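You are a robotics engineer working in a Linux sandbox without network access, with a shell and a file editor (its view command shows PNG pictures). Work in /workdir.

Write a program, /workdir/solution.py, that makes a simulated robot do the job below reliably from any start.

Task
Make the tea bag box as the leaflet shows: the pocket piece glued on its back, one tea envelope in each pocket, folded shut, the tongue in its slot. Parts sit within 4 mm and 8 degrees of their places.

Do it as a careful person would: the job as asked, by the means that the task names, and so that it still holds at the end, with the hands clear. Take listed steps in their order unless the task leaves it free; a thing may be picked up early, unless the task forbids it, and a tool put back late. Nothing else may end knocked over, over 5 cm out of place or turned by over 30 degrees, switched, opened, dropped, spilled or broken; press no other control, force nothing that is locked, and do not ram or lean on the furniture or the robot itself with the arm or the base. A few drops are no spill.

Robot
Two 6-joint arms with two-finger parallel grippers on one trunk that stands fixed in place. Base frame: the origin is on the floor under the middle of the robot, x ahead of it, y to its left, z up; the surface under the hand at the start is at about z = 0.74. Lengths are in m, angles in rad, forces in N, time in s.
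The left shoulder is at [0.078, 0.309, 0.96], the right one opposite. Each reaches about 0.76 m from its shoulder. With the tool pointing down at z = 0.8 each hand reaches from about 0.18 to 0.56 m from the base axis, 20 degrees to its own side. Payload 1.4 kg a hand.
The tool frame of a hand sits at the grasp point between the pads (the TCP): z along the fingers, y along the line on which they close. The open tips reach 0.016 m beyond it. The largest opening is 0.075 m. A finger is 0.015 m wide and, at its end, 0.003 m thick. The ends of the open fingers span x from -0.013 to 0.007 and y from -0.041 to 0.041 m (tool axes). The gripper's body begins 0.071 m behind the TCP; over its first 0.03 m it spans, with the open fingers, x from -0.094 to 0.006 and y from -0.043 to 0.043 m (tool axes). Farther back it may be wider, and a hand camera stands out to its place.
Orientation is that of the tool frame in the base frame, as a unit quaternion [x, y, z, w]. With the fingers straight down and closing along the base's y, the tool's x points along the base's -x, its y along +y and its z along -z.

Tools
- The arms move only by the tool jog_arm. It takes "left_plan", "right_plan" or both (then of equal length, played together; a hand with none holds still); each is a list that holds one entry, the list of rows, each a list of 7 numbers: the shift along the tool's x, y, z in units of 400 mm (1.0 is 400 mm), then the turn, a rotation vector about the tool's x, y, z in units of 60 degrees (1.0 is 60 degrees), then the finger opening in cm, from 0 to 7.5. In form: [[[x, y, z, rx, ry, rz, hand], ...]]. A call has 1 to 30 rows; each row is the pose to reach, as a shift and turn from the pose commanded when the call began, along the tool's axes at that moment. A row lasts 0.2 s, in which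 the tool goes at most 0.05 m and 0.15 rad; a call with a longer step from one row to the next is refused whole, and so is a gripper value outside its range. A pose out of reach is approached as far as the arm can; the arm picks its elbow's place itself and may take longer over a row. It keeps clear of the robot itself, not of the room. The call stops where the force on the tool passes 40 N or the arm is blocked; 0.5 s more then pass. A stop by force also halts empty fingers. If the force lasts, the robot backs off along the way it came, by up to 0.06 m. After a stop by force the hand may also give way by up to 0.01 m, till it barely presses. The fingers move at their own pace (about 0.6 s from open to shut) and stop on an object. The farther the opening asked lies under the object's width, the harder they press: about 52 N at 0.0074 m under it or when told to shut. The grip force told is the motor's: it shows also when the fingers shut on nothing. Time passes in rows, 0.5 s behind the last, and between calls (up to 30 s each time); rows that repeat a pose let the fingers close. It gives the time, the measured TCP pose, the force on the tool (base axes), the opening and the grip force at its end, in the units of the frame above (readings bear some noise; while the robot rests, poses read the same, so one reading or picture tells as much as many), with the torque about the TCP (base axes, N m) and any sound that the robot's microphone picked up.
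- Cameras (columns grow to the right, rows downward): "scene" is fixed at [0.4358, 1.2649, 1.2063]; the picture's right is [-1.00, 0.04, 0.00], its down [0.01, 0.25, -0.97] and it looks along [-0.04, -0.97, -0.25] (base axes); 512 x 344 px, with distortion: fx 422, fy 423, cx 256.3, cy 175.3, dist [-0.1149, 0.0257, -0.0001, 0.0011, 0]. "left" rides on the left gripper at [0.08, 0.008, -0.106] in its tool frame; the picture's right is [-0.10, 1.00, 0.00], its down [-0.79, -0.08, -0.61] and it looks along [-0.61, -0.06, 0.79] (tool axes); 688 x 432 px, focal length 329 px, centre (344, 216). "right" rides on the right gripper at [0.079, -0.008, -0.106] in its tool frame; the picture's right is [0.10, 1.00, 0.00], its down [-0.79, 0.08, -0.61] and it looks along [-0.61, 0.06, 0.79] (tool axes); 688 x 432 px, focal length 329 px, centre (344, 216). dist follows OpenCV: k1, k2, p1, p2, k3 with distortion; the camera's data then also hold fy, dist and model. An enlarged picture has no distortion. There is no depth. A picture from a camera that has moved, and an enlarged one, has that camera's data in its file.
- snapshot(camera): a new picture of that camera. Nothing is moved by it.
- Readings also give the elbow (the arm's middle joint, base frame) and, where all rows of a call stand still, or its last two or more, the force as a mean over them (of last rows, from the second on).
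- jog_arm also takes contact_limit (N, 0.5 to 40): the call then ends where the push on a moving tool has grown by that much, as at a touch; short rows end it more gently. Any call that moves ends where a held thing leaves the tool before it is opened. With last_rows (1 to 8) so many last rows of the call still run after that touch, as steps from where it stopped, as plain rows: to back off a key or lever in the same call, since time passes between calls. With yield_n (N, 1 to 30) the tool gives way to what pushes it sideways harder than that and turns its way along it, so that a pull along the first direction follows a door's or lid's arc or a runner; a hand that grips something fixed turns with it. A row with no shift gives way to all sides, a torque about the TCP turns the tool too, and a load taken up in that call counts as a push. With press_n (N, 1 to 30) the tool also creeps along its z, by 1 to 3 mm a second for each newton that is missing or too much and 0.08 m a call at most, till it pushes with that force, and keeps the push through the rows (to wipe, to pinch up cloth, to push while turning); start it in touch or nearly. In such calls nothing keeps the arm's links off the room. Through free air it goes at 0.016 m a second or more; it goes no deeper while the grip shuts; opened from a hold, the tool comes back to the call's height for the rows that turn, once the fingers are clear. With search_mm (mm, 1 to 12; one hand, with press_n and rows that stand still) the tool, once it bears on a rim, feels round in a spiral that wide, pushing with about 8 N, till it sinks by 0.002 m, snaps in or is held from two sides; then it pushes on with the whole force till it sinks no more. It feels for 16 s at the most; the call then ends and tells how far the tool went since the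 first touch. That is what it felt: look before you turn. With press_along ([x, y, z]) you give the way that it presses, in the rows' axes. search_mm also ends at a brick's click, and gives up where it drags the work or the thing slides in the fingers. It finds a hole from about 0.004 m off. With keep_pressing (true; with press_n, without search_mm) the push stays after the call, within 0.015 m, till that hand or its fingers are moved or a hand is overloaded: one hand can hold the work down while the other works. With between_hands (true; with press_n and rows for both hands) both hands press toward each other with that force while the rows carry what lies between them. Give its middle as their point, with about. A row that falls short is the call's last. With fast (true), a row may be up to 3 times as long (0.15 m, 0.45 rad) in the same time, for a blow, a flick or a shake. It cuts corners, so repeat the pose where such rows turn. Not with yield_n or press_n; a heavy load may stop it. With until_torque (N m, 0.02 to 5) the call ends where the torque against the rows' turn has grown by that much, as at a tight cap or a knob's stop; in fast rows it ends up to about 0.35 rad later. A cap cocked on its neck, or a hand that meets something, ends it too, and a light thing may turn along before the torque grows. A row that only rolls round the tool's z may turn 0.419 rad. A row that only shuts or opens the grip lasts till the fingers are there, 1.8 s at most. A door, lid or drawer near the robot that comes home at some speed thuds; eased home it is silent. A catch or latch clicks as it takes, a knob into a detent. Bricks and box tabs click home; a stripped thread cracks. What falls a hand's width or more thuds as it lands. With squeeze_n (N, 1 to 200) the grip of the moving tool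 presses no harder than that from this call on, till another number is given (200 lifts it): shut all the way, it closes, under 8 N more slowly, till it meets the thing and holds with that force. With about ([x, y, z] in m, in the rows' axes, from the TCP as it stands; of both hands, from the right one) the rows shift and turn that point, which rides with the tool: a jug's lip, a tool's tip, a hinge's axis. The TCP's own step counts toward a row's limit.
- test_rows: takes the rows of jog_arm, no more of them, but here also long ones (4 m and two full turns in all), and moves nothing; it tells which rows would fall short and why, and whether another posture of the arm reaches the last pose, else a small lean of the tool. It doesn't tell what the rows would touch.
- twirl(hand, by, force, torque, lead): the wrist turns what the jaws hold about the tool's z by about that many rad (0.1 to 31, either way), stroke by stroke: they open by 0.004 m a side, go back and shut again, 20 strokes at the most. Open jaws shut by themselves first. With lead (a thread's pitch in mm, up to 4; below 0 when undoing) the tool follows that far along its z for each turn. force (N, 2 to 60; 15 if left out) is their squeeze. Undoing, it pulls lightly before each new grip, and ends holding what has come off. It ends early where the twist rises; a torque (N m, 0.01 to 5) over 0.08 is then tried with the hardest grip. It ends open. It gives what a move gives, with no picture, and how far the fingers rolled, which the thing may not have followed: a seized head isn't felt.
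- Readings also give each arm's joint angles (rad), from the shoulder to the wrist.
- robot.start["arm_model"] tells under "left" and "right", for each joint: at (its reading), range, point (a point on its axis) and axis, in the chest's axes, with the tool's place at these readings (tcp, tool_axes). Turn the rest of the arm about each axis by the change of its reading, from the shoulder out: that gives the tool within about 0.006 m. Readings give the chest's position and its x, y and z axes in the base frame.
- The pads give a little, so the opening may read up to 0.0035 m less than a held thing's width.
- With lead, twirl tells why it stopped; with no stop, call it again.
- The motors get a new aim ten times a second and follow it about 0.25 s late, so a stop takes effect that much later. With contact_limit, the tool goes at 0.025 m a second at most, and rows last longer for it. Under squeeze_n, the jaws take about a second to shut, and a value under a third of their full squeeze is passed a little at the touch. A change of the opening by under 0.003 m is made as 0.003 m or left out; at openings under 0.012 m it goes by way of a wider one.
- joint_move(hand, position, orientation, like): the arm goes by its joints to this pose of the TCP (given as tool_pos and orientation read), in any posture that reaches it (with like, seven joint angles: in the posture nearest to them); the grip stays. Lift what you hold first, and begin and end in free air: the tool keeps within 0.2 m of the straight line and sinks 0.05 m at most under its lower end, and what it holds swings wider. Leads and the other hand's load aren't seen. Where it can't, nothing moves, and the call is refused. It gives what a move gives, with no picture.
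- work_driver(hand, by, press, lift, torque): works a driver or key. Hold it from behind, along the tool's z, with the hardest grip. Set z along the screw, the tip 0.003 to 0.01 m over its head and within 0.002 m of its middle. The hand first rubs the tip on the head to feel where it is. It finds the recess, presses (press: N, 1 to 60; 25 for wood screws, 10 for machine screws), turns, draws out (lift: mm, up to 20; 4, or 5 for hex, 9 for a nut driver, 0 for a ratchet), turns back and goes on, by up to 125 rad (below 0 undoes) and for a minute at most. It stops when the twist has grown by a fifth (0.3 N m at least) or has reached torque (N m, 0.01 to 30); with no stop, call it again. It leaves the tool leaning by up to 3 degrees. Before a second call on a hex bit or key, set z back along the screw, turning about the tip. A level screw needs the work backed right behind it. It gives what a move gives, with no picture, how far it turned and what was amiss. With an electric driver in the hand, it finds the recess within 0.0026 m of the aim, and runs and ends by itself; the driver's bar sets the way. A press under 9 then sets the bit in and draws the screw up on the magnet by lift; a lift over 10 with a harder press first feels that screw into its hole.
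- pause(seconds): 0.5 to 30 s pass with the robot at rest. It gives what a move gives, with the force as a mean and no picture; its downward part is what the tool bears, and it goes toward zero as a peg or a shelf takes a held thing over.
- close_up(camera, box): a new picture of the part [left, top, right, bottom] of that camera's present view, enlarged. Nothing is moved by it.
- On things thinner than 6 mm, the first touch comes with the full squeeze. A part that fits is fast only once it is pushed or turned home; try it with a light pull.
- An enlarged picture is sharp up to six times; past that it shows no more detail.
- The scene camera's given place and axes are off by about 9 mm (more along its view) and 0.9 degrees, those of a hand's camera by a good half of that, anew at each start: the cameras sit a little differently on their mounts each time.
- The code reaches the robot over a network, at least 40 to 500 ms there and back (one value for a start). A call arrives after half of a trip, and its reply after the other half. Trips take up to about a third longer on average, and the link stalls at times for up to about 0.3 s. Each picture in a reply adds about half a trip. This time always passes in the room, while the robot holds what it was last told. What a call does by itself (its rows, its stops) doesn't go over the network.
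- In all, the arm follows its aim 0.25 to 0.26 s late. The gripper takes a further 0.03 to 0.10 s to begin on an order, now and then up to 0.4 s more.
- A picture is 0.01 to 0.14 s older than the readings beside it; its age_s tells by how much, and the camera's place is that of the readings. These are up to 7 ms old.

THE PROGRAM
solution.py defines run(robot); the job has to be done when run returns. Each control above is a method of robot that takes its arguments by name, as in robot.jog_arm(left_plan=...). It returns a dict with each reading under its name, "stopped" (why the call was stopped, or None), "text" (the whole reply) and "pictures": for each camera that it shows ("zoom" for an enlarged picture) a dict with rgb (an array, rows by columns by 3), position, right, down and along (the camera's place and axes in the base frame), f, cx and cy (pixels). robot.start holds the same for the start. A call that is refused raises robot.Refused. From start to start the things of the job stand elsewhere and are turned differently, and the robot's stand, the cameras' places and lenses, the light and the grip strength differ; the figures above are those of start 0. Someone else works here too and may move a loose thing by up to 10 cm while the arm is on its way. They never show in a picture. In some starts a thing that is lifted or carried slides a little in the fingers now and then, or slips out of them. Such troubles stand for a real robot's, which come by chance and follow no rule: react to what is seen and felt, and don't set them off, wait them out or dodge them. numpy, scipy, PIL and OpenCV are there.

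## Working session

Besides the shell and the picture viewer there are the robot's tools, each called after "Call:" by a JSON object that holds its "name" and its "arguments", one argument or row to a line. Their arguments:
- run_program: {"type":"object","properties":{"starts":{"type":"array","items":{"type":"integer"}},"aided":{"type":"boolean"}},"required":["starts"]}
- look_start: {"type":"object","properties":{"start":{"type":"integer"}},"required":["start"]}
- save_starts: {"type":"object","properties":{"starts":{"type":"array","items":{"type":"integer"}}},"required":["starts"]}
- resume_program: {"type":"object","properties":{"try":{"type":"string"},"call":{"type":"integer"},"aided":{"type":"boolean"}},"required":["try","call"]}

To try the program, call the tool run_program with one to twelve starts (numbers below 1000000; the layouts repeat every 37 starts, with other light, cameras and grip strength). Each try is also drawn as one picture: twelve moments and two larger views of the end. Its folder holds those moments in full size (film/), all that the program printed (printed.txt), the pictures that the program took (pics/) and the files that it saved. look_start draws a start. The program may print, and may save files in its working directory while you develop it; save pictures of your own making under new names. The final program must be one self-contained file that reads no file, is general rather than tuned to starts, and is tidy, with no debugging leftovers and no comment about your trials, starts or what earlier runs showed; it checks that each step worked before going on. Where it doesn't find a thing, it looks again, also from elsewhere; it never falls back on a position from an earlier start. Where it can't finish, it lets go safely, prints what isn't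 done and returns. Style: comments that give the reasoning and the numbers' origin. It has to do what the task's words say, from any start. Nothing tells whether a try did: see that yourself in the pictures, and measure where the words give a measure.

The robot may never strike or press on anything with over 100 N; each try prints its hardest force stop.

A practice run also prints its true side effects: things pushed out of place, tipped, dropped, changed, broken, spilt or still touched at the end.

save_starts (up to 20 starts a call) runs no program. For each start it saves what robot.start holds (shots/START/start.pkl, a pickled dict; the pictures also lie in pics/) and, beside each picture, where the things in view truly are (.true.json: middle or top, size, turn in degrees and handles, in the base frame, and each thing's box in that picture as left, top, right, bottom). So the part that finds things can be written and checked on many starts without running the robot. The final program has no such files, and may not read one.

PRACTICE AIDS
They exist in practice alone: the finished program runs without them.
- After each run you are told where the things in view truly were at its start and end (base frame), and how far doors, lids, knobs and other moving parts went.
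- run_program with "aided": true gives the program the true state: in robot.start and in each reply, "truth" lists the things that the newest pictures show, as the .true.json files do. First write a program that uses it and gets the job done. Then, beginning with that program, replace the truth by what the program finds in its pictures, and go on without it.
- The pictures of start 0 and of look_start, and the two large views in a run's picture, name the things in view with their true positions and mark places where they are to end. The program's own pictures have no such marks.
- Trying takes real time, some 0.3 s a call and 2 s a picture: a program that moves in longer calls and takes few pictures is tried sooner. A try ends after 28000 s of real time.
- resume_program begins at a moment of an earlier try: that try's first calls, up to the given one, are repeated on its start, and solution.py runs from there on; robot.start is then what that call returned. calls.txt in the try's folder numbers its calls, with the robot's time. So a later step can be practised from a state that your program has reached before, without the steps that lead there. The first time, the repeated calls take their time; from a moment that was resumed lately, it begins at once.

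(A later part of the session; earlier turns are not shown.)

```bash
cd /workdir && ./o 083_start9 200 | head -70; ./o 083_start16 200 | head -60
```

```text
/workdir/runs/083_start9
#98 t152 calibrated ([ 392.5 -104.9  741.5] mm, [  -0.    -0.  -158.5] deg) [0.51 0.64 0.88] [ 0.02 0.02 0.27 -0.36] [ 0.01 0.03 0.19 -0.21]
#111 t169 DONE find the things box=[ 388. -107.  741.]/-68.0/0 piece=[327. 202. 792.]/-71.0/90 envelope=[ 475. -322.  782.]/-82.0/90 envelope=[ 296. -346.  782.]/-82.0/90 envelope=[ 386. -334.  782.]/
#111 t169 == checkpoint s1
#213 t280   shut on piece 0.0676 9.6 [0.8 0. 1.1]
#214 t282   lay ([390.9  79.2 740. ] mm, [ 0.   0.  61.9] deg) 25
#217 t289   held piece 0.949 ([-22.6  -0.6  33.5] mm, [-157.8    0.   -86. ] deg) [ 0.8 -0.64 1.32] [0.01 2.56 0.18]
#223 t298 DONE lay the pocket piece ready box=[ 359. -128.  741.]/-81.0/0 piece=[387.  77. 758.]/152.0/0 envelope=[ 475. -322.  782.]/-82.0/90 envelope=[ 296. -346.  782.]/-82.0/90 envelope=[ 386. -33
#223 t298 == checkpoint s2
#250 t327   shut on bottle 0.0285 29.2 [-0.4 0.5 0.9]
#258 t334   held bottle 0.6748 ([41.9  0.  71.4] mm, [  -0.1 -150.4    0. ] deg) [0.38 0.03 1.02] [-0.05 -0.69 0.04]
#272 t348   drop 7.5 10.2314 0.0 [ 0.1 0.1 -0.2]
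#275 t350   drop 6.3 9.3008 0.0 [-1.1 1.3 0. ]
#278 t352   drop 5.1 5.8668 0.0331 [ 0.4 -0.7 0.6]
#281 t355   drop 3.9 4.5685 0.5455 [-0.9 1. 0.3]
#288 t362   bead 3.6176 [ 2.5 -1.7 -1.2]
#298 t371   drop 7.5 6.5639 0.0248 [ 0.2 -0.1 -0.6]
#302 t374   drop 6.3 5.3685 0.0496 [-1.9 2. -0.2]
#306 t378   drop 5.1 5.1723 0.562 [-0.2 -0.8 -0.2]
#313 t385   bead 3.6704 [ 3.7 -3. -1. ]
#344 t414   home [0. 0. 0.] [-1.05 0.73 -2.52] [-2.7 0. 7.9]
#352 t424   dots [0.96 1. 0. 0. 0. ]
#352 t424 DONE spread the glue box=[ 359. -128.  741.]/-81.0/0 piece=[387.  77. 758.]/152.0/0 envelope=[ 475. -322.  782.]/-82.0/90 envelope=[ 296. -346.  782.]/-82.0/90 envelope=[ 386. -334.  782.]/-
#352 t424 == checkpoint s3
#407 t480   shut on piece 0.0676 9.1 [-0.1 0.9 1.1]
#411 t485   held piece 0.7972 ([-4.9 -0.4 25.7] mm, [177.6  -0.2 -28.7] deg) [-1.78 -0.44 1.87] [ 0.11 -0.71 -0.06]
#412 t485   gauge [0.8 0.82] [-0.21 0.05 0.39] [-0.06 -0.17 0.04]
#420 t501   blank 0.81 [ 7.62 -0.68 1.24]
#425 t502   across 0.8319 [0.97] [-8.75 0.06 26.69] [ 5.28 -4.21] 8.7097 cam [ 73.45 276.94 288.3 ]
#440 t523   blank 0.7545 [-1.35 -0.26 0.11]
#445 t525   across 0.6014 [0.91] [ 1.61 -1.25 8.38] [-0.54 -0.21] 0.3049 cam [ 73.03 276.61 288.31]
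#445 t525   line up 4 [1.03 1.03 1.12 1.12] [ 1.07 -1.25 8.17] [8.56 8.02 7.77 8.32]
#450 t530   blank 0.7818 [ 0.05 -0.1 0.46]
#455 t532   across 0.7538 [0.88] [ 0.38 -0.78 4.23] [1.13 0.11] -0.1871 cam [ 75.45 276.66 289.27]
#455 t532   line up 5 [1.45 1.45 1.56 1.56] [ 1.51 -0.78 4.34] [4.24 4.6 4.44 4.08]
#465 t545   blank 0.8137 [ 4.07 -0.37 0.56]
#470 t546   across 0.5914 [0.87] [-3.8 0.76 6.47] [3.14 0.72] 1.0942 cam [ 71.86 276.36 287.52]
#470 t546 TROUBLE set the pocket piece on the back the piece is not to be made out from the side box=[ 359. -128.  741.]/-81.0/0 piece=[ 332. -132.  767.]/-81.0/1 envelope=[ 475. -322.  782.]/-82.0/90
#477 t558    !! ['right hand out of reach, approached as far as the arm can: row 4 (row 4: the arm would meet the other arm; short by 0.032 m and 0.035 rad)', 'the left forearm leant on something, up 
#479 t560    !! ['right hand out of reach, approached as far as the arm can: row 1 (row 1: the arm would meet the other arm; short by 0.012 m and 0.017 rad)']
#481 t562    !! ['right hand out of reach, approached as far as the arm can: row 2 (row 2: the arm would meet the other arm; short by 0.032 m and 0.017 rad)']
#483 t564    !! ['right hand out of reach, approached as far as the arm can: row 1 (row 1: the arm would meet the other arm; short by 0.012 m and 0.0 rad)']
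#517 t602   lay ([360.   85.9 740. ] mm, [  -0.    -0.  -149.7] deg) 5
#520 t607   held piece 0.8486 ([-2.9 -0.8 27.1] mm, [-175.8    0.7   32.9] deg) [-4.72 -0.32 -1.45] [ 1.33 11.84 -0.56]
#548 t636   shut on piece 0.0676 10.1 [-2.5 1.4 2.1]
#552 t640   held piece 0.8821 ([-4.4 -0.4 28.1] mm, [177.5  -0.8 -29.1] deg) [-1.79 -0.39 2.93] [-0.23 -0.52 -0.38]
#553 t640   gauge [0.83 0.8 ] [ 0.09 -0.01 0.1 ] [ 0.1 -0.21 0.18]
#560 t649   blank 0.9899 [ 1.04 -0.01 0.06]
#565 t650   across 0.9947 [0.82] [-1.68 0.5 25.52] [1.79 1.26] -0.1196 cam [148.11 265.01 192.15]
#579 t670   blank 0.9746 [-0.44 -0.09 -0.14]
#584 t672   across 0.9901 [0.95] [-0.71 0.6 6.92] [-0.24 -0.05] -0.0842 cam [148.18 264.92 191.92]
#584 t672   line up 4 [-0.88 -0.88 -1.03 -1.03] [-0.96 0.6 6.87] [7.01 7.04 6.73 6.71]
#592 t681   blank 0.9538 [-0.2 -0.09 -0.03]
#597 t683   across 0.99 [0.94] [-0.23 -0.59 6.75] [-0.1 -0.05] -0.1664 cam [148.1 264.92 191.93]
#597 t683   line up 6 [-0.37 -0.37 -0.29 -0.29] [-0.33 -0.59 6.71] [6.59 6.83 6.83 6.58]
#607 t696   blank 0.9829 [-0.27 -0.03 -0.05]
#613 t699   across 0.9933 [0.9] [1.34 0.33 7.3 ] [-0.03 -0.3 ] -0.146 cam [147.97 264.91 191.97]
#613 t699   line up 9 [1.36 1.36 1.25 1.25] [1.31 0.33 7.01] [6.77 7.09 7.24 6.92]
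#619 t705   blank 0.9569 [ 0.17 0.15 -0.01]
#624 t706   across 0.9966 [0.92] [-0.64 -0.9 5.72] [0.02 0.34] 0.0617 cam [147.95 264.94 191.94]
#624 t706   line up 10 [-0.64 -0.64 -0.61 -0.61] [-0.62 -0.9 6.06] [6.1 5.76 6.02 6.37]
#629 t712   blank 0.9658 [ 0.46 -0.38 -0.05]
#634 t713   across 0.9967 [0.93] [-0.87 0.59 7.78] [ 0.24 -0.15] 0.1172 cam [147.87 264.93 191.99]
#634 t713   line up 11 [-0.54 -0.54 -0.71 -0.71] [-0.63 0.59 7.63] [7.75 7.55 7.5 7.71]
#642 t723   blank 0.9741 [0.02 0.48 0.17]
#647 t725   across 0.9933 [0.96] [ 0.16 -0.54 5.53] [-0.22 -0.09] -0.1271 cam [147.82 264.91 191.99]
#647 t725   line up 13 [-0.13 -0.13 0.01 0.01] [-0.06 -0.54 5.44] [5.25 5.61 5.62 5.26]
#654 t730   across 0.9939 [0.84] [-0. -0.54 0. ] [ 0.4 -0.27] -0.3024 cam [147.95 264.92 191.8 ]
#654 t730 PIECE OFFSET aimed [-0.06 -0.54 5.44] camera end 0.1164 dropped ([ 0.4 -0.5 -0.3] mm, [ 0.  -0.3 -0.1] deg)
#654 t730 DONE set the pocket piece on the back box=[ 359. -128.  741.]/-81.0/0 piece=[ 359. -127.  759.]/-81.0/0 envelope=[ 475. -322.  782.]/-82.0/90 envelope=[ 296. -346.  782.]/-82.0/90 envelope=[
/workdir/runs/083_start16
#93 t147 calibrated ([469.8 -82.1 741.5] mm, [  0.    0.  -37.2] deg) [0.75 1.09 1.67] [-0.01 0.05 0.05 0.08] [0.02 0.03 0.16 0.17]
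#109 t169 DONE find the things box=[474. -82. 741.]/53.0/0 piece=[413. 212. 792.]/-66.0/90 envelope=[ 583. -325.  782.]/-83.0/90 envelope=[ 405. -346.  782.]/-83.0/90 envelope=[ 494. -335.  782.]/-83.
#109 t169 == checkpoint s1
#165 t228   shut on piece 0.0678 8.9 [ 0.6 -1. 0.7]
#166 t229   lay ([240.7 260.8 740. ] mm, [ 0.   0.  92.1] deg) 5
#171 t239   held piece 0.9804 ([-21.2  -0.2  19. ] mm, [163.7   0.1  74. ] deg) [ 0.85 -0.19 -2.51] [-0.35 -3.4 -0. ]
#174 t244    !! ['heard: thud']
#177 t247 TROUBLE lay the pocket piece ready the piece is not where it was box=[437. -51. 741.]/61.0/0 piece=[270. 248.  18.]/-6.0/180 envelope=[ 583. -325.  782.]/-83.0/90 envelope=[ 494. -335.  782.
#218 t306 TROUBLE lay the pocket piece ready no room to take the piece box=[437. -51. 741.]/61.0/0 piece=[270. 248.  18.]/-6.0/180 envelope=[ 583. -325.  782.]/-83.0/90 envelope=[ 405. -346.  782.]/-8
#261 t362 TROUBLE lay the pocket piece ready no room to take the piece box=[437. -51. 741.]/61.0/0 piece=[270. 248.  18.]/-6.0/180 envelope=[ 583. -325.  782.]/-83.0/90 envelope=[ 405. -346.  782.]/-8
#304 t418 TROUBLE lay the pocket piece ready no room to take the piece box=[437. -51. 741.]/61.0/0 piece=[270. 248.  18.]/-6.0/180 envelope=[ 583. -325.  782.]/-83.0/90 envelope=[ 405. -346.  782.]/-8
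#350 t477 TROUBLE lay the pocket piece ready no room to take the piece box=[437. -51. 741.]/61.0/0 piece=[270. 248.  18.]/-6.0/180 envelope=[ 583. -325.  782.]/-83.0/90 envelope=[ 405. -346.  782.]/-8
#356 t483 end cpu 46.0543
```

View /workdir/runs/083_start16/film.png

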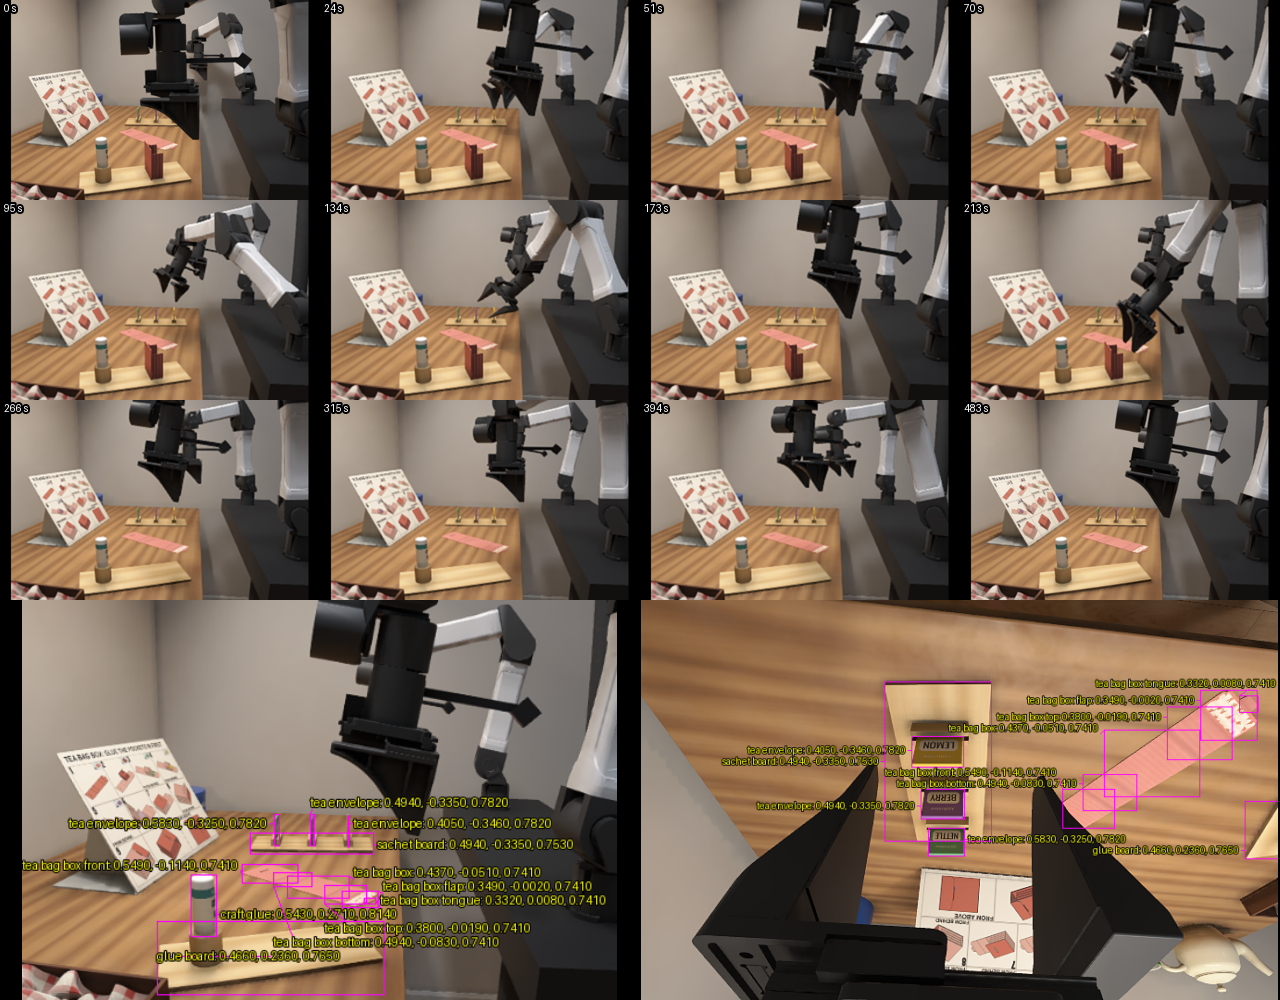

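```bash
cd /workdir && cat src/c_eyes.py src/e_room.py
```

```text
# ------------------------------------------------------------------------------------------------
# Seeing. Each thing is told from the table by a ratio of colours, which shadows and exposure leave
# alone, and is located by fitting its model's outline to the edges of that ratio.
# ------------------------------------------------------------------------------------------------
# A colour is log(R/G), log(B/G) and -log(G), less the table's. In the first two, card lies near
# (0.14, 0.23) and up to (0.6, 0.1) in its own shade, the envelopes near (-0.6, -0.1), (0, -0.6) and
# (0.1, 0.7), and white near (-0.3, 0.3). For each tint: weights that give 1 about halfway from the
# table, and bounds on the first two.
TINTS = {"card": ((3.7, 3.7, 0), (-0.03, -1), (2, 0.45)), "green": ((-3, 0, 0), (-2, -0.45), (0, 0.15)),
         "yellow": ((0, -3.3, 0), (-0.3, -2), (0.2, 0)), "purple": ((0, 2.4, 0), (-0.08, 0.47), (0.45, 2)),
         "white": ((-2.7, 2.7, 0), (-2, 0.1), (-0.1, 1)), "pale": ((-1.2, 5.5, 0), (-2, 0.1), (0, 1)),
         "dark": ((0, 0, 1.1), (-2, -2), (2, 2))}
TINTS["face"] = TINTS["card"]       # but its edges are sought where it darkens: the card's cut edges are nearly black


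class View:
    """A hand camera's picture with the joint readings and the finger opening that go with it. An enlarged
    picture takes the table's colour from the whole one."""

    def __init__(self, arm, picture, whole=None):
        self.arm, self.q, self.opening = arm, arm.q, arm.width
        self.rgb = np.asarray(picture["rgb"])
        # Pixel centres are whole numbers here; the camera's data count from the picture's corner.
        self.f, self.centre = picture["f"], np.array([picture["cx"], picture["cy"]]) - 0.5
        self.hidden, self.zoom = np.zeros(self.rgb.shape[:2], np.uint8), self.f / whole.f if whole else 1
        for part in (finger_points(1, self.opening), finger_points(-1, self.opening), HAND_BODY):
            self.hide(part, arm.mount(), 2)
        smooth = cv2.GaussianBlur(self.rgb.astype(np.float32), (0, 0), 0.7) + 8
        logs = np.log(np.dstack([smooth[..., ::2], np.ones_like(self.hidden)]) / smooth[..., 1:2])
        # The table is what lies near (0.28, -0.34).
        wood = logs[(np.abs(logs[..., :2] - (0.32, -0.36)) < (0.12, 0.15)).all(2) & (self.hidden == 0)]
        self.wood = whole.wood if whole else np.median(wood, 0) if len(wood) > 5000 else np.float32((0.28, -0.34, -4.8))
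        self.colours = logs - self.wood
        # The same differences without the logarithm: where two colours blur, these mix evenly.
        self.linear = (np.exp(self.colours) - 1) * smooth[..., 1:2]
        self.colours *= 1 + np.clip(smooth[..., 1:2] - 125, 0, 60) / 100        # bright parts are paler

    @property
    def camera(self):
        return self.arm.camera(self.q)

    def hide(self, points, camera=None, margin=0):
        """Leave out what lies behind the convex body with these corners, and a margin (px) round it."""
        camera = camera or self.camera
        points = points[(camera.inv() @ points)[:, 2] > 0.005]
        if len(points) > 2:
            corners = np.clip(self.pixels(points, camera), -20000, 20000).astype(np.int32)
            cv2.fillConvexPoly(self.hidden, cv2.convexHull(corners), 1)
            cv2.polylines(self.hidden, [cv2.convexHull(corners)], True, 1, round(2 * margin * self.zoom) + 1)

    def pixels(self, points, camera=None):
        d = (camera or self.camera).inv() @ points
        return self.centre + self.f * d[..., :2] / np.maximum(d[..., 2:], 0.002)

    def rays(self, pixels):
        d = (np.asarray(pixels, float) - self.centre) / self.f
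        return np.concatenate([d, np.ones_like(d[..., :1])], -1) @ self.camera.R.T

    def on_level(self, pixels, z):
        """Where the lines of sight through these pixels meet a height."""
        rays, eye = self.rays(pixels), self.camera.p
        return eye + rays * (z - eye[2]) / np.minimum(rays[..., 2:], -0.02)

    def tint(self, colour):
        return self.colours @ np.float32(TINTS[colour][0])

    def mask(self, colour):
        _, low, high = TINTS[colour]
        within = ((self.colours[..., :2] > low) & (self.colours[..., :2] < high)).all(2)
        within &= (self.rgb.max(2) > 25) | (colour == "dark")
        return ((self.tint(colour) > 1) & within & (self.hidden == 0)).astype(np.uint8)

    def shown(self, points, camera=None):
        """The share of these points that the picture shows, or would show from another place."""
        return np.mean(sample(self.hidden, self.pixels(points, camera), 1) == 0)

    def silhouette(self, shape, points, camera=None, scale=1.0):
        corners = (np.clip(self.pixels(points, camera), -20000, 20000) + 0.5) * scale - 0.5
        corners = np.round(corners * 16).astype(np.int32)
        image = np.zeros([round(n * scale) for n in self.hidden.shape], np.uint8)
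        for face in shape.faces:
            cv2.fillConvexPoly(image, corners[face], 1, cv2.LINE_8, 4)
        return image

    def without(self, shape, points, camera=None):
        """The same view with a thing left out, and 2 px round it."""
        view, margin = copy.copy(self), np.ones((round(4 * self.zoom) + 3,) * 2, np.uint8)
        view.hidden = self.hidden | cv2.dilate(self.silhouette(shape, points, camera), margin)
        return view

    def outline(self, shape, points, camera):
        """Samples of the model's outline, every 3 px: the edges' ends, the share of the way between
        them, the pixels and the outward normals."""
        ends = shape.edges[np.all((camera.inv() @ points)[shape.edges, 2] > 0.02, axis=1)]
        a, b = self.pixels(points, camera)[ends].transpose(1, 0, 2)
        length = np.linalg.norm(b - a, axis=1)
        counts = np.clip(np.round(length / 3), 0, 300).astype(int)
        which = np.repeat(np.arange(len(ends)), counts)
        share = (np.arange(len(which)) - np.repeat(np.cumsum(counts) - counts, counts) + 0.5) / counts[which]
        ends, normals = ends[which], (b - a)[which, ::-1] * (1, -1) / length[which, None]
        pixels = self.pixels(along(points, ends, share), camera)
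        keep = sample(self.hidden, pixels, 1) == 0
        ends, share, pixels, normals = ends[keep], share[keep], pixels[keep], normals[keep]
        # Drawn three times as large, the silhouette tells to half a pixel which edges bound it.
        drawn = self.silhouette(shape, points, camera, 3.0)
        left, right = (sample(drawn, (pixels + s * normals + 0.5) * 3 - 0.5, 1) for s in (0.5, -0.5))
        keep = np.nonzero(left != right)[0]
        keep = keep[np.unique(np.round(pixels[keep] / 2.5), axis=0, return_index=True)[1]]
        return ends[keep], share[keep], pixels[keep], normals[keep] * np.where(left[keep] > 0, -1, 1)[:, None]

    def edges(self, colour, pixels, normals, reach):
        """How far along each normal the colour falls off most steeply; nan where it doesn't."""
        steps = np.arange(-reach - 4, reach + 4.1, 0.5)
        line, rows = pixels[:, None] + steps[:, None] * normals[:, None], np.arange(len(pixels))
        linear = self.linear @ np.float32(TINTS[colour][0]) * np.exp(self.wood[2])
        fall, even = (-2 * gaussian_filter1d(map_coordinates(image, [line[..., 1], line[..., 0]], order=1, mode="nearest"),
                                             1.6, axis=1, order=1)
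                      for image in (linear if colour == "face" else np.minimum(self.tint(colour), 2.2), linear))
        fall[cv2.dilate(sample(self.hidden, line, 1), np.ones((1, 7), np.uint8)) > 0] = 0
        best = 8 + np.argmax((fall * (1 - 0.5 * (steps / (reach + 3)) ** 2))[:, 8:-8], axis=1)
        found = (fall[rows, best] > 0.15) & (fall[rows, best - 1] > 0) & (fall[rows, best + 1] > 0)
        # In the ratios a dark thing seems a pixel smaller all round; the linear colours put that right.
        best += np.argmax(even[rows[:, None], best[:, None] + np.arange(-3, 4)], axis=1) - 3
        a, b, c = (even[rows, best + k] for k in (-1, 0, 1))
        return np.where(found, steps[best] + np.clip(0.25 * (a - c) / np.minimum(a - 2 * b + c, -1e-9), -0.5, 0.5), np.nan)


def fingertips(views):
    """The pixels of the two fingers' apexes (left one first) in pictures taken with one opening. They
    are the topmost points of what is dark in nearly all of them, within 22 px of their given place."""
    red = np.percentile([view.rgb[..., 0] for view in views], 70, axis=0).astype(np.float32)
    red, tips = cv2.GaussianBlur(cv2.resize(red, None, fx=4, fy=4, interpolation=cv2.INTER_CUBIC), (0, 0), 2), []
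    for side in (-1, 1):
        guess = views[0].pixels(apex(side, views[0].opening), views[0].arm.given_mount)
        x0, y0 = np.round(4 * (guess - (34, 40))).astype(int)
        patch = red[y0:y0 + 4 * 86, x0:x0 + 4 * 68]
        dark, light = np.percentile(patch, 2), np.median(patch[:40])
        _, labels, stats, _ = cv2.connectedComponentsWithStats((patch < (dark + light) / 2).astype(np.uint8))
        rooted = [k for k in np.unique(labels[-1]) if k]
        if light < 1.5 * dark or not rooted:
            raise Trouble("the fingertips are not to be made out")
        rows, columns = np.nonzero(labels == max(rooted, key=lambda k: stats[k, cv2.CC_STAT_AREA]))
        top, middle = rows.min(), columns[rows < rows.min() + 6].mean()
        tips.append((np.array([x0 + middle, y0 + top - 0.5]) + 0.5) / 4 - 0.5)
    return np.array(tips)


def apex(side, opening):
    return APEX * (1, side, 1) + Y * side * opening / 2


def along(points, ends, share):
    return points[ends[:, 0]] * (1 - share[:, None]) + points[ends[:, 1]] * share[:, None]


def sample(image, pixels, outside):
    """The image at the nearest pixels."""
    x, y = np.round(pixels).astype(int).T
    inside = (x >= 0) & (y >= 0) & (x < image.shape[1]) & (y < image.shape[0])
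    values = np.where(inside, image[np.clip(y, 0, image.shape[0] - 1), np.clip(x, 0, image.shape[1] - 1)], outside)
    return np.ascontiguousarray(values.T.astype(image.dtype))


def fit(sights, spread, reaches, extra=None, x=None):
    """Fit parameters x (zero at first, with these standard deviations) to outlines in pictures.
    sights lists (view, shape, colour, place), where place(x) gives the shape's points and the
    camera. Edges are sought within each reach (px) in turn. extra(x) may add more residuals.
    Returns x and, for each sight, the share of its outline that has an edge within 1.5 px."""
    spread = np.asarray(spread, float)
    x = np.zeros(len(spread)) if x is None else x
    for reach in reaches:
        matches, totals = [], []
        for view, shape, colour, place in sights:
            ends, share, pixels, normals = view.outline(shape, *place(x))
            offset = view.edges(colour, pixels, normals, reach) if len(ends) else np.zeros(0)
            ok = np.isfinite(offset)
            matches.append((ends[ok], share[ok], pixels[ok] + normals[ok] * offset[ok, None], normals[ok]))
            totals.append(len(ends))

        def misses(x):
            result = []
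            for (view, _, _, place), (ends, share, found, normals) in zip(sights, matches):
                points, camera = place(x)
                result.append(np.sum((view.pixels(along(points, ends, share), camera) - found) * normals, 1))
            return result

        def residuals(x):
            return np.concatenate(misses(x) + [x / spread] + ([extra(x)] if extra else []))

        count, r = sum(len(m[0]) for m in matches), residuals(x)
        slopes = np.array([(residuals(x + step) - r) * 100 for step in np.diag(spread / 100)]).T
        # Least squares on the linear model, reweighted so that stray edges lose their say.
        change, weights = np.zeros(len(x)), np.ones(len(r))
        for scale in np.geomspace(reach, max(0.5, reach / 8), 6):
            weights[:count] = 1 / np.sqrt(1 + ((r + slopes @ change)[:count] / scale) ** 2) / max(1, reach / 4)
            change = np.linalg.lstsq(slopes * weights[:, None], -r * weights, rcond=None)[0]
        x = x + change * spread
    return x, np.array([np.sum(np.abs(m) < 1.5) / max(total, 25) for m, total in zip(misses(x), totals)])


FINE, ROUGH = (5, 3, 2), (18, 12, 8, 5, 3, 2)
# What is left open for a thing on the table: the arm's own error in height and tilt is small.
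ON_TABLE = (0.02, 0.02, 0.0008, 0.005, 0.005, 0.3)
UNMOVED = (0.002, 0.002, 0.0015, 0.005, 0.005, 0.03)
ROUGHLY_ON_TABLE = (0.03, 0.03, 0.004, 0.02, 0.02, 0.3)


def locate(views, shape, colour, pose, spread=ON_TABLE, reaches=ROUGH, points=None):
    """The pose of a rigid thing near the given one, and the share of its outline that fits."""
    points = shape.points if points is None else points
    sights = [(v, shape, colour, lambda x, camera=v.camera: (pose.nudged(x) @ points, camera)) for v in views]
    x, shares = fit(sights, spread, reaches)
    return pose.nudged(x), shares.max()


def locate_box(views, pose, angles, spread, slack, reaches=ROUGH):
    """The same for the box, with the angles of its creases, which may be off by about slack (degrees).
    The share is that of the last view."""
    sights = [(v, BOX, "card", lambda x, camera=v.camera: (pose.nudged(x) @ BOX.folded(angles + x[6:]), camera)) for v in views]
    x, shares = fit(sights, np.r_[spread, slack * np.ones(5)], reaches)
    return pose.nudged(x), angles + x[6:], shares[-1]


def locate_held(view, marks, held):
    """The same for a thing in the view's own hand, in the tool's frame; marks lists (shape, its points,
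    colour). Between the pads it can slide along x and z and turn about y: such changes are tried."""
    camera, best = view.arm.mount(), (0.0, held)
    for dx, dz, dr in [(0, 0, 0), (0, 0.012, 0), (0.012, 0, 0), (-0.012, 0, 0), (0, 0, 0.3), (0, 0, -0.3), (0, 0, 0.6), (0, 0, -0.6)]:
        start = Pose(TIP + (dx, 0, dz), turn(Y * dr)) @ Pose(-TIP) @ held
        sights = [(view, shape, colour, lambda x, points=points: (Pose().nudged(x) @ start @ points, camera))
                  for shape, points, colour in marks]
        x, shares = fit(sights, (0.005, 0.001, 0.005, 0.01, 0.1, 0.01), ROUGH)
        pose, score = Pose().nudged(x) @ start, shares.mean()
        if marks[0][0] is ENVELOPE:         # its label's edge can pass for its own: its colour must not run on
            drawn = cv2.dilate(view.silhouette(ENVELOPE, pose @ ENVELOPE.points, camera), np.ones((5, 5), np.uint8)) > 0
            labels = cv2.connectedComponents(view.mask(marks[0][2]))[1]
            blob = np.isin(labels, labels[drawn]) & (labels > 0)
            score -= 2 * np.sum(blob & ~drawn) / max(blob.sum(), 1)
        best = max(best, (score - 0.05 * (best[0] > 0), pose), key=lambda entry: entry[0])
        if best[0] > 0.75:
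            break
    return best[1], best[0]


def unmoved(before, view, region):
    """Whether the fine shading inside a region matches best at the same height in both pictures."""
    logs = [np.log(v.rgb[..., 0].astype(np.float32) + 8) for v in (before, view)]
    a, b = (np.tanh(10 * (cv2.GaussianBlur(g, (0, 0), 1) - cv2.GaussianBlur(g, (0, 0), 3))) for g in logs)
    region = cv2.erode(region & (1 - view.hidden), np.ones((7, 7), np.uint8)) > 0
    match = [np.corrcoef(a[region], np.roll(b, k, 0)[region])[0, 1] for k in range(-8, 9)]
    note("  unmoved", np.argmax(match) - 8, max(match))  # DEV
    return abs(np.argmax(match) - 8) <= 1 and max(match) > 0.5


def search(view, shape, points, mask, stances, turns, allowed):
    """Candidates [(overlap, pose)], best first, for a thing that may be at any allowed place, in one
    of the stances (poses at the right height) and turned in any way. Each blob of the mask is
    compared with the model's silhouette, in a picture of a quarter the size."""
    camera, scale = view.camera, 0.25
    mask, hidden = (cv2.resize(m.astype(np.float32), None, fx=scale, fy=scale, interpolation=cv2.INTER_AREA) > 0.3
                    for m in (mask, view.hidden))
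    count, labels = cv2.connectedComponents(cv2.morphologyEx(mask.astype(np.uint8), cv2.MORPH_CLOSE, np.ones((3, 3), np.uint8)))
    middle, found = (points.min(0) + points.max(0)) / 2, []

    def centre_of(region, z):
        rows, columns = np.nonzero(region)
        return view.on_level((np.array([columns.mean(), rows.mean()]) + 0.5) / scale - 0.5, z)

    for k in range(1, count):
        blob = np.zeros(mask.shape, np.uint8)       # filled, since labels and glue make holes in it
        cv2.fillConvexPoly(blob, cv2.convexHull(cv2.findNonZero((labels == k).astype(np.uint8))), 1)
        blob = (blob > 0) & ~hidden
        for stance in stances if blob.sum() > 15 else []:
            z = (stance @ middle)[2]
            target = centre_of(blob, z)
            for angle in turns if allowed(target) else []:
                pose = Pose(R=about(Z, angle)) @ stance
                pose = pose.shifted(target - pose @ middle)
                for last in [False] * 4 + [True]:
                    drawn = (view.silhouette(shape, pose @ points, camera, scale) > 0) & ~hidden
                    if not drawn.any():
                        break
                    if last:
                        found.append((np.sum(drawn & (mask | blob)) / np.sum(drawn | blob), pose))
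                    else:
                        pose = pose.shifted(target - centre_of(drawn, z))
    return sorted(found, key=lambda entry: -entry[0])


# ------------------------------------------------------------------------------------------------
# The room. The robot does not keep clear of it by itself, so each thing is kept as a block.
# ------------------------------------------------------------------------------------------------
def block(pose, points):
    """The block round some points of a frame: (pose of its middle, half sizes)."""
    low, high = np.min(points, 0), np.max(points, 0)
    return pose @ Pose((low + high) / 2), (high - low) / 2


def first_good(options, ease, what):
    """The first option with an ease of 1, or else the best."""
    best = (0.15, None)
    for option in options:
        best = max(best, (ease(option), option), key=lambda entry: entry[0])
        if best[0] >= 1:
            break
    note("  ease", what, best[0])  # DEV
    if best[1] is None:
        raise Trouble(f"no room to {what}")
    return best[1]


def apart(balls, others):
    """The distances between two sets of balls (x, y, z, radius)."""
    return np.linalg.norm(balls[:, None, :3] - others[:, :3], axis=2) - others[:, 3] - balls[:, 3:]


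class Room:
    def __init__(self, arms):
        self.arms = arms
        # The plate that the arms stand on, as the cameras show it.
        self.blocks = {"plate": block(Pose(), [(-0.3, -0.45, 0.7), (0.16, 0.45, 0.87)])}

    def gap(self, balls, without=(), beside=None):
        """The least distance from these balls to the table, the blocks and another set of balls."""
        gaps = [] if "table" in without else [balls[:, 2] - TABLE - balls[:, 3]]
        for name, (pose, half) in self.blocks.items():
            if name not in without:
                out = np.abs(pose.inv() @ balls[:, :3]) - half
                gaps.append(np.linalg.norm(np.maximum(out, 0), axis=1) + np.minimum(out.max(1), 0) - balls[:, 3])
        return min(np.min(gaps), np.inf if beside is None else apart(balls, beside).min())

    def other(self, arm):
        return self.arms["left" if arm.hand == "right" else "right"]

    def ease(self, arm, poses, near=(), opening=None, beside=None):
        """How comfortably the arm takes all these poses: 1 stands for 0.1 rad left in every joint
        and 15 mm round the hand, and below 0 a pose is out of reach or touches something. The
        fingers and their load may come close to the things named in near. If the box is among them, it is
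        left out altogether, so that places to which it is yet to be taken can be rated."""
        least = np.inf
        for pose in poses:
            least = min(least, arm.room(pose) / 0.1)
            if least <= 0:
                return least
        for pose in poses:
            body, fingers = arm.balls(arm.joints_for(pose), opening)
            least = min(least, self.gap(body, {"box"} & set(near), beside) / 0.015, self.gap(fingers, near, beside) / 0.015)
            if least <= 0:
                break
        return least

    def way(self, arm, pose):
        """Joint readings by which the arm gets to a pose. At either end it rises as far as it must to keep clear of
        the room, and swings outward to keep clear of the other arm: the robot may refuse to bring them within 60 mm."""
        beside, ends = self.other(arm).bulk(), (arm.joints_for(arm.goal), arm.joints_for(pose))
        opening, outward = max(arm.width, arm.opening / 100), np.eye(6)[0] * np.sign(arm.chain.base[1]) * arm.chain.signs[0]

        def gaps(q):
            """20 mm is ample for both."""
            balls = np.concatenate(arm.balls(q, opening))
            return np.array([self.gap(balls), 0.02 + (apart(balls, beside).min() - 0.07) / 4])

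        def raised(q, height):
            """Straight up, and as far back toward the arm's base as its reach asks for."""
            at = arm.tool(q)
            for back in (0, 0.03, 0.06, 0.1, 0.15, 0.2):
                above = at.shifted(Z * height + unit((arm.chain.base - at.p) * (1, 1, 0)) * back)
                if arm.room(above) > 0.02:
                    return arm.joints_for(above)
            return np.clip(q - np.array([0, 3, 0, 0, 0, 0]) * height, *arm.chain.limits.T)

        def exits(q):
            """(cost, stations) for the ways of leaving an end."""
            for height in (0, 0.03, 0.07, 0.12, 0.18):
                stations = [q, raised(q, height)] if height else [q]
                yield height, stations
                yield height + 0.1, stations + [stations[-1] + 0.35 * outward]

        wanted, best = np.minimum(0.02, np.minimum(*map(gaps, ends)) - (0.002, 0.0005)), (-np.inf, None)
        for _, way in sorted(((a + b, out + home[::-1]) for a, out in exits(ends[0]) for b, home in exits(ends[1])), key=lambda entry: entry[0]):
            spare = np.inf
            for q in (a + (b - a) * s for a, b in zip(way, way[1:]) for s in np.linspace(0, 1, int(np.abs(b - a).max() / 0.06) + 3)):
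                # Away from the ends a full 20 mm is asked for, since things may not be quite where they seem.
                away = min(np.linalg.norm(arm.chain.forward(q).p - arm.chain.forward(end).p) for end in ends)
                spare = min(spare, *(gaps(q) - np.minimum(0.02, wanted + (max(0, away - 0.02) / 4, 0))))
                if spare < best[0] + 0.001:
                    break
            else:
                best = (spare, way)
            if best[0] >= 0:
                break
        if best[0] < -0.012:
            raise Trouble(f"no clear way for the {arm.hand} hand")
        return best[1][1:]

    def give_way(self, arm):
        """Move 30 mm straight away from the other arm, but not downward."""
        own, other = arm.bulk(), self.other(arm).bulk()
        i, j = np.unravel_index(apart(own, other).argmin(), (len(own), len(other)))
        away = arm.goal.shifted(0.03 * unit(np.maximum((own[i] - other[j])[:3], (-1, -1, 0))))
        return self.ease(arm, [away]) > 0 and arm.go(away)

    def travel(self, arm, pose, step=0.035):
        """Take the arm by its joints to a pose."""
        for _ in range(4):
            way, arm.trim = self.way(arm, pose), np.zeros(6)
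            if arm.through(way, step):
                arm.goal = pose
                return
            if not (arm.refused and self.give_way(arm)):
                break
        raise Trouble(f"the {arm.hand} hand was stopped on its way")
```

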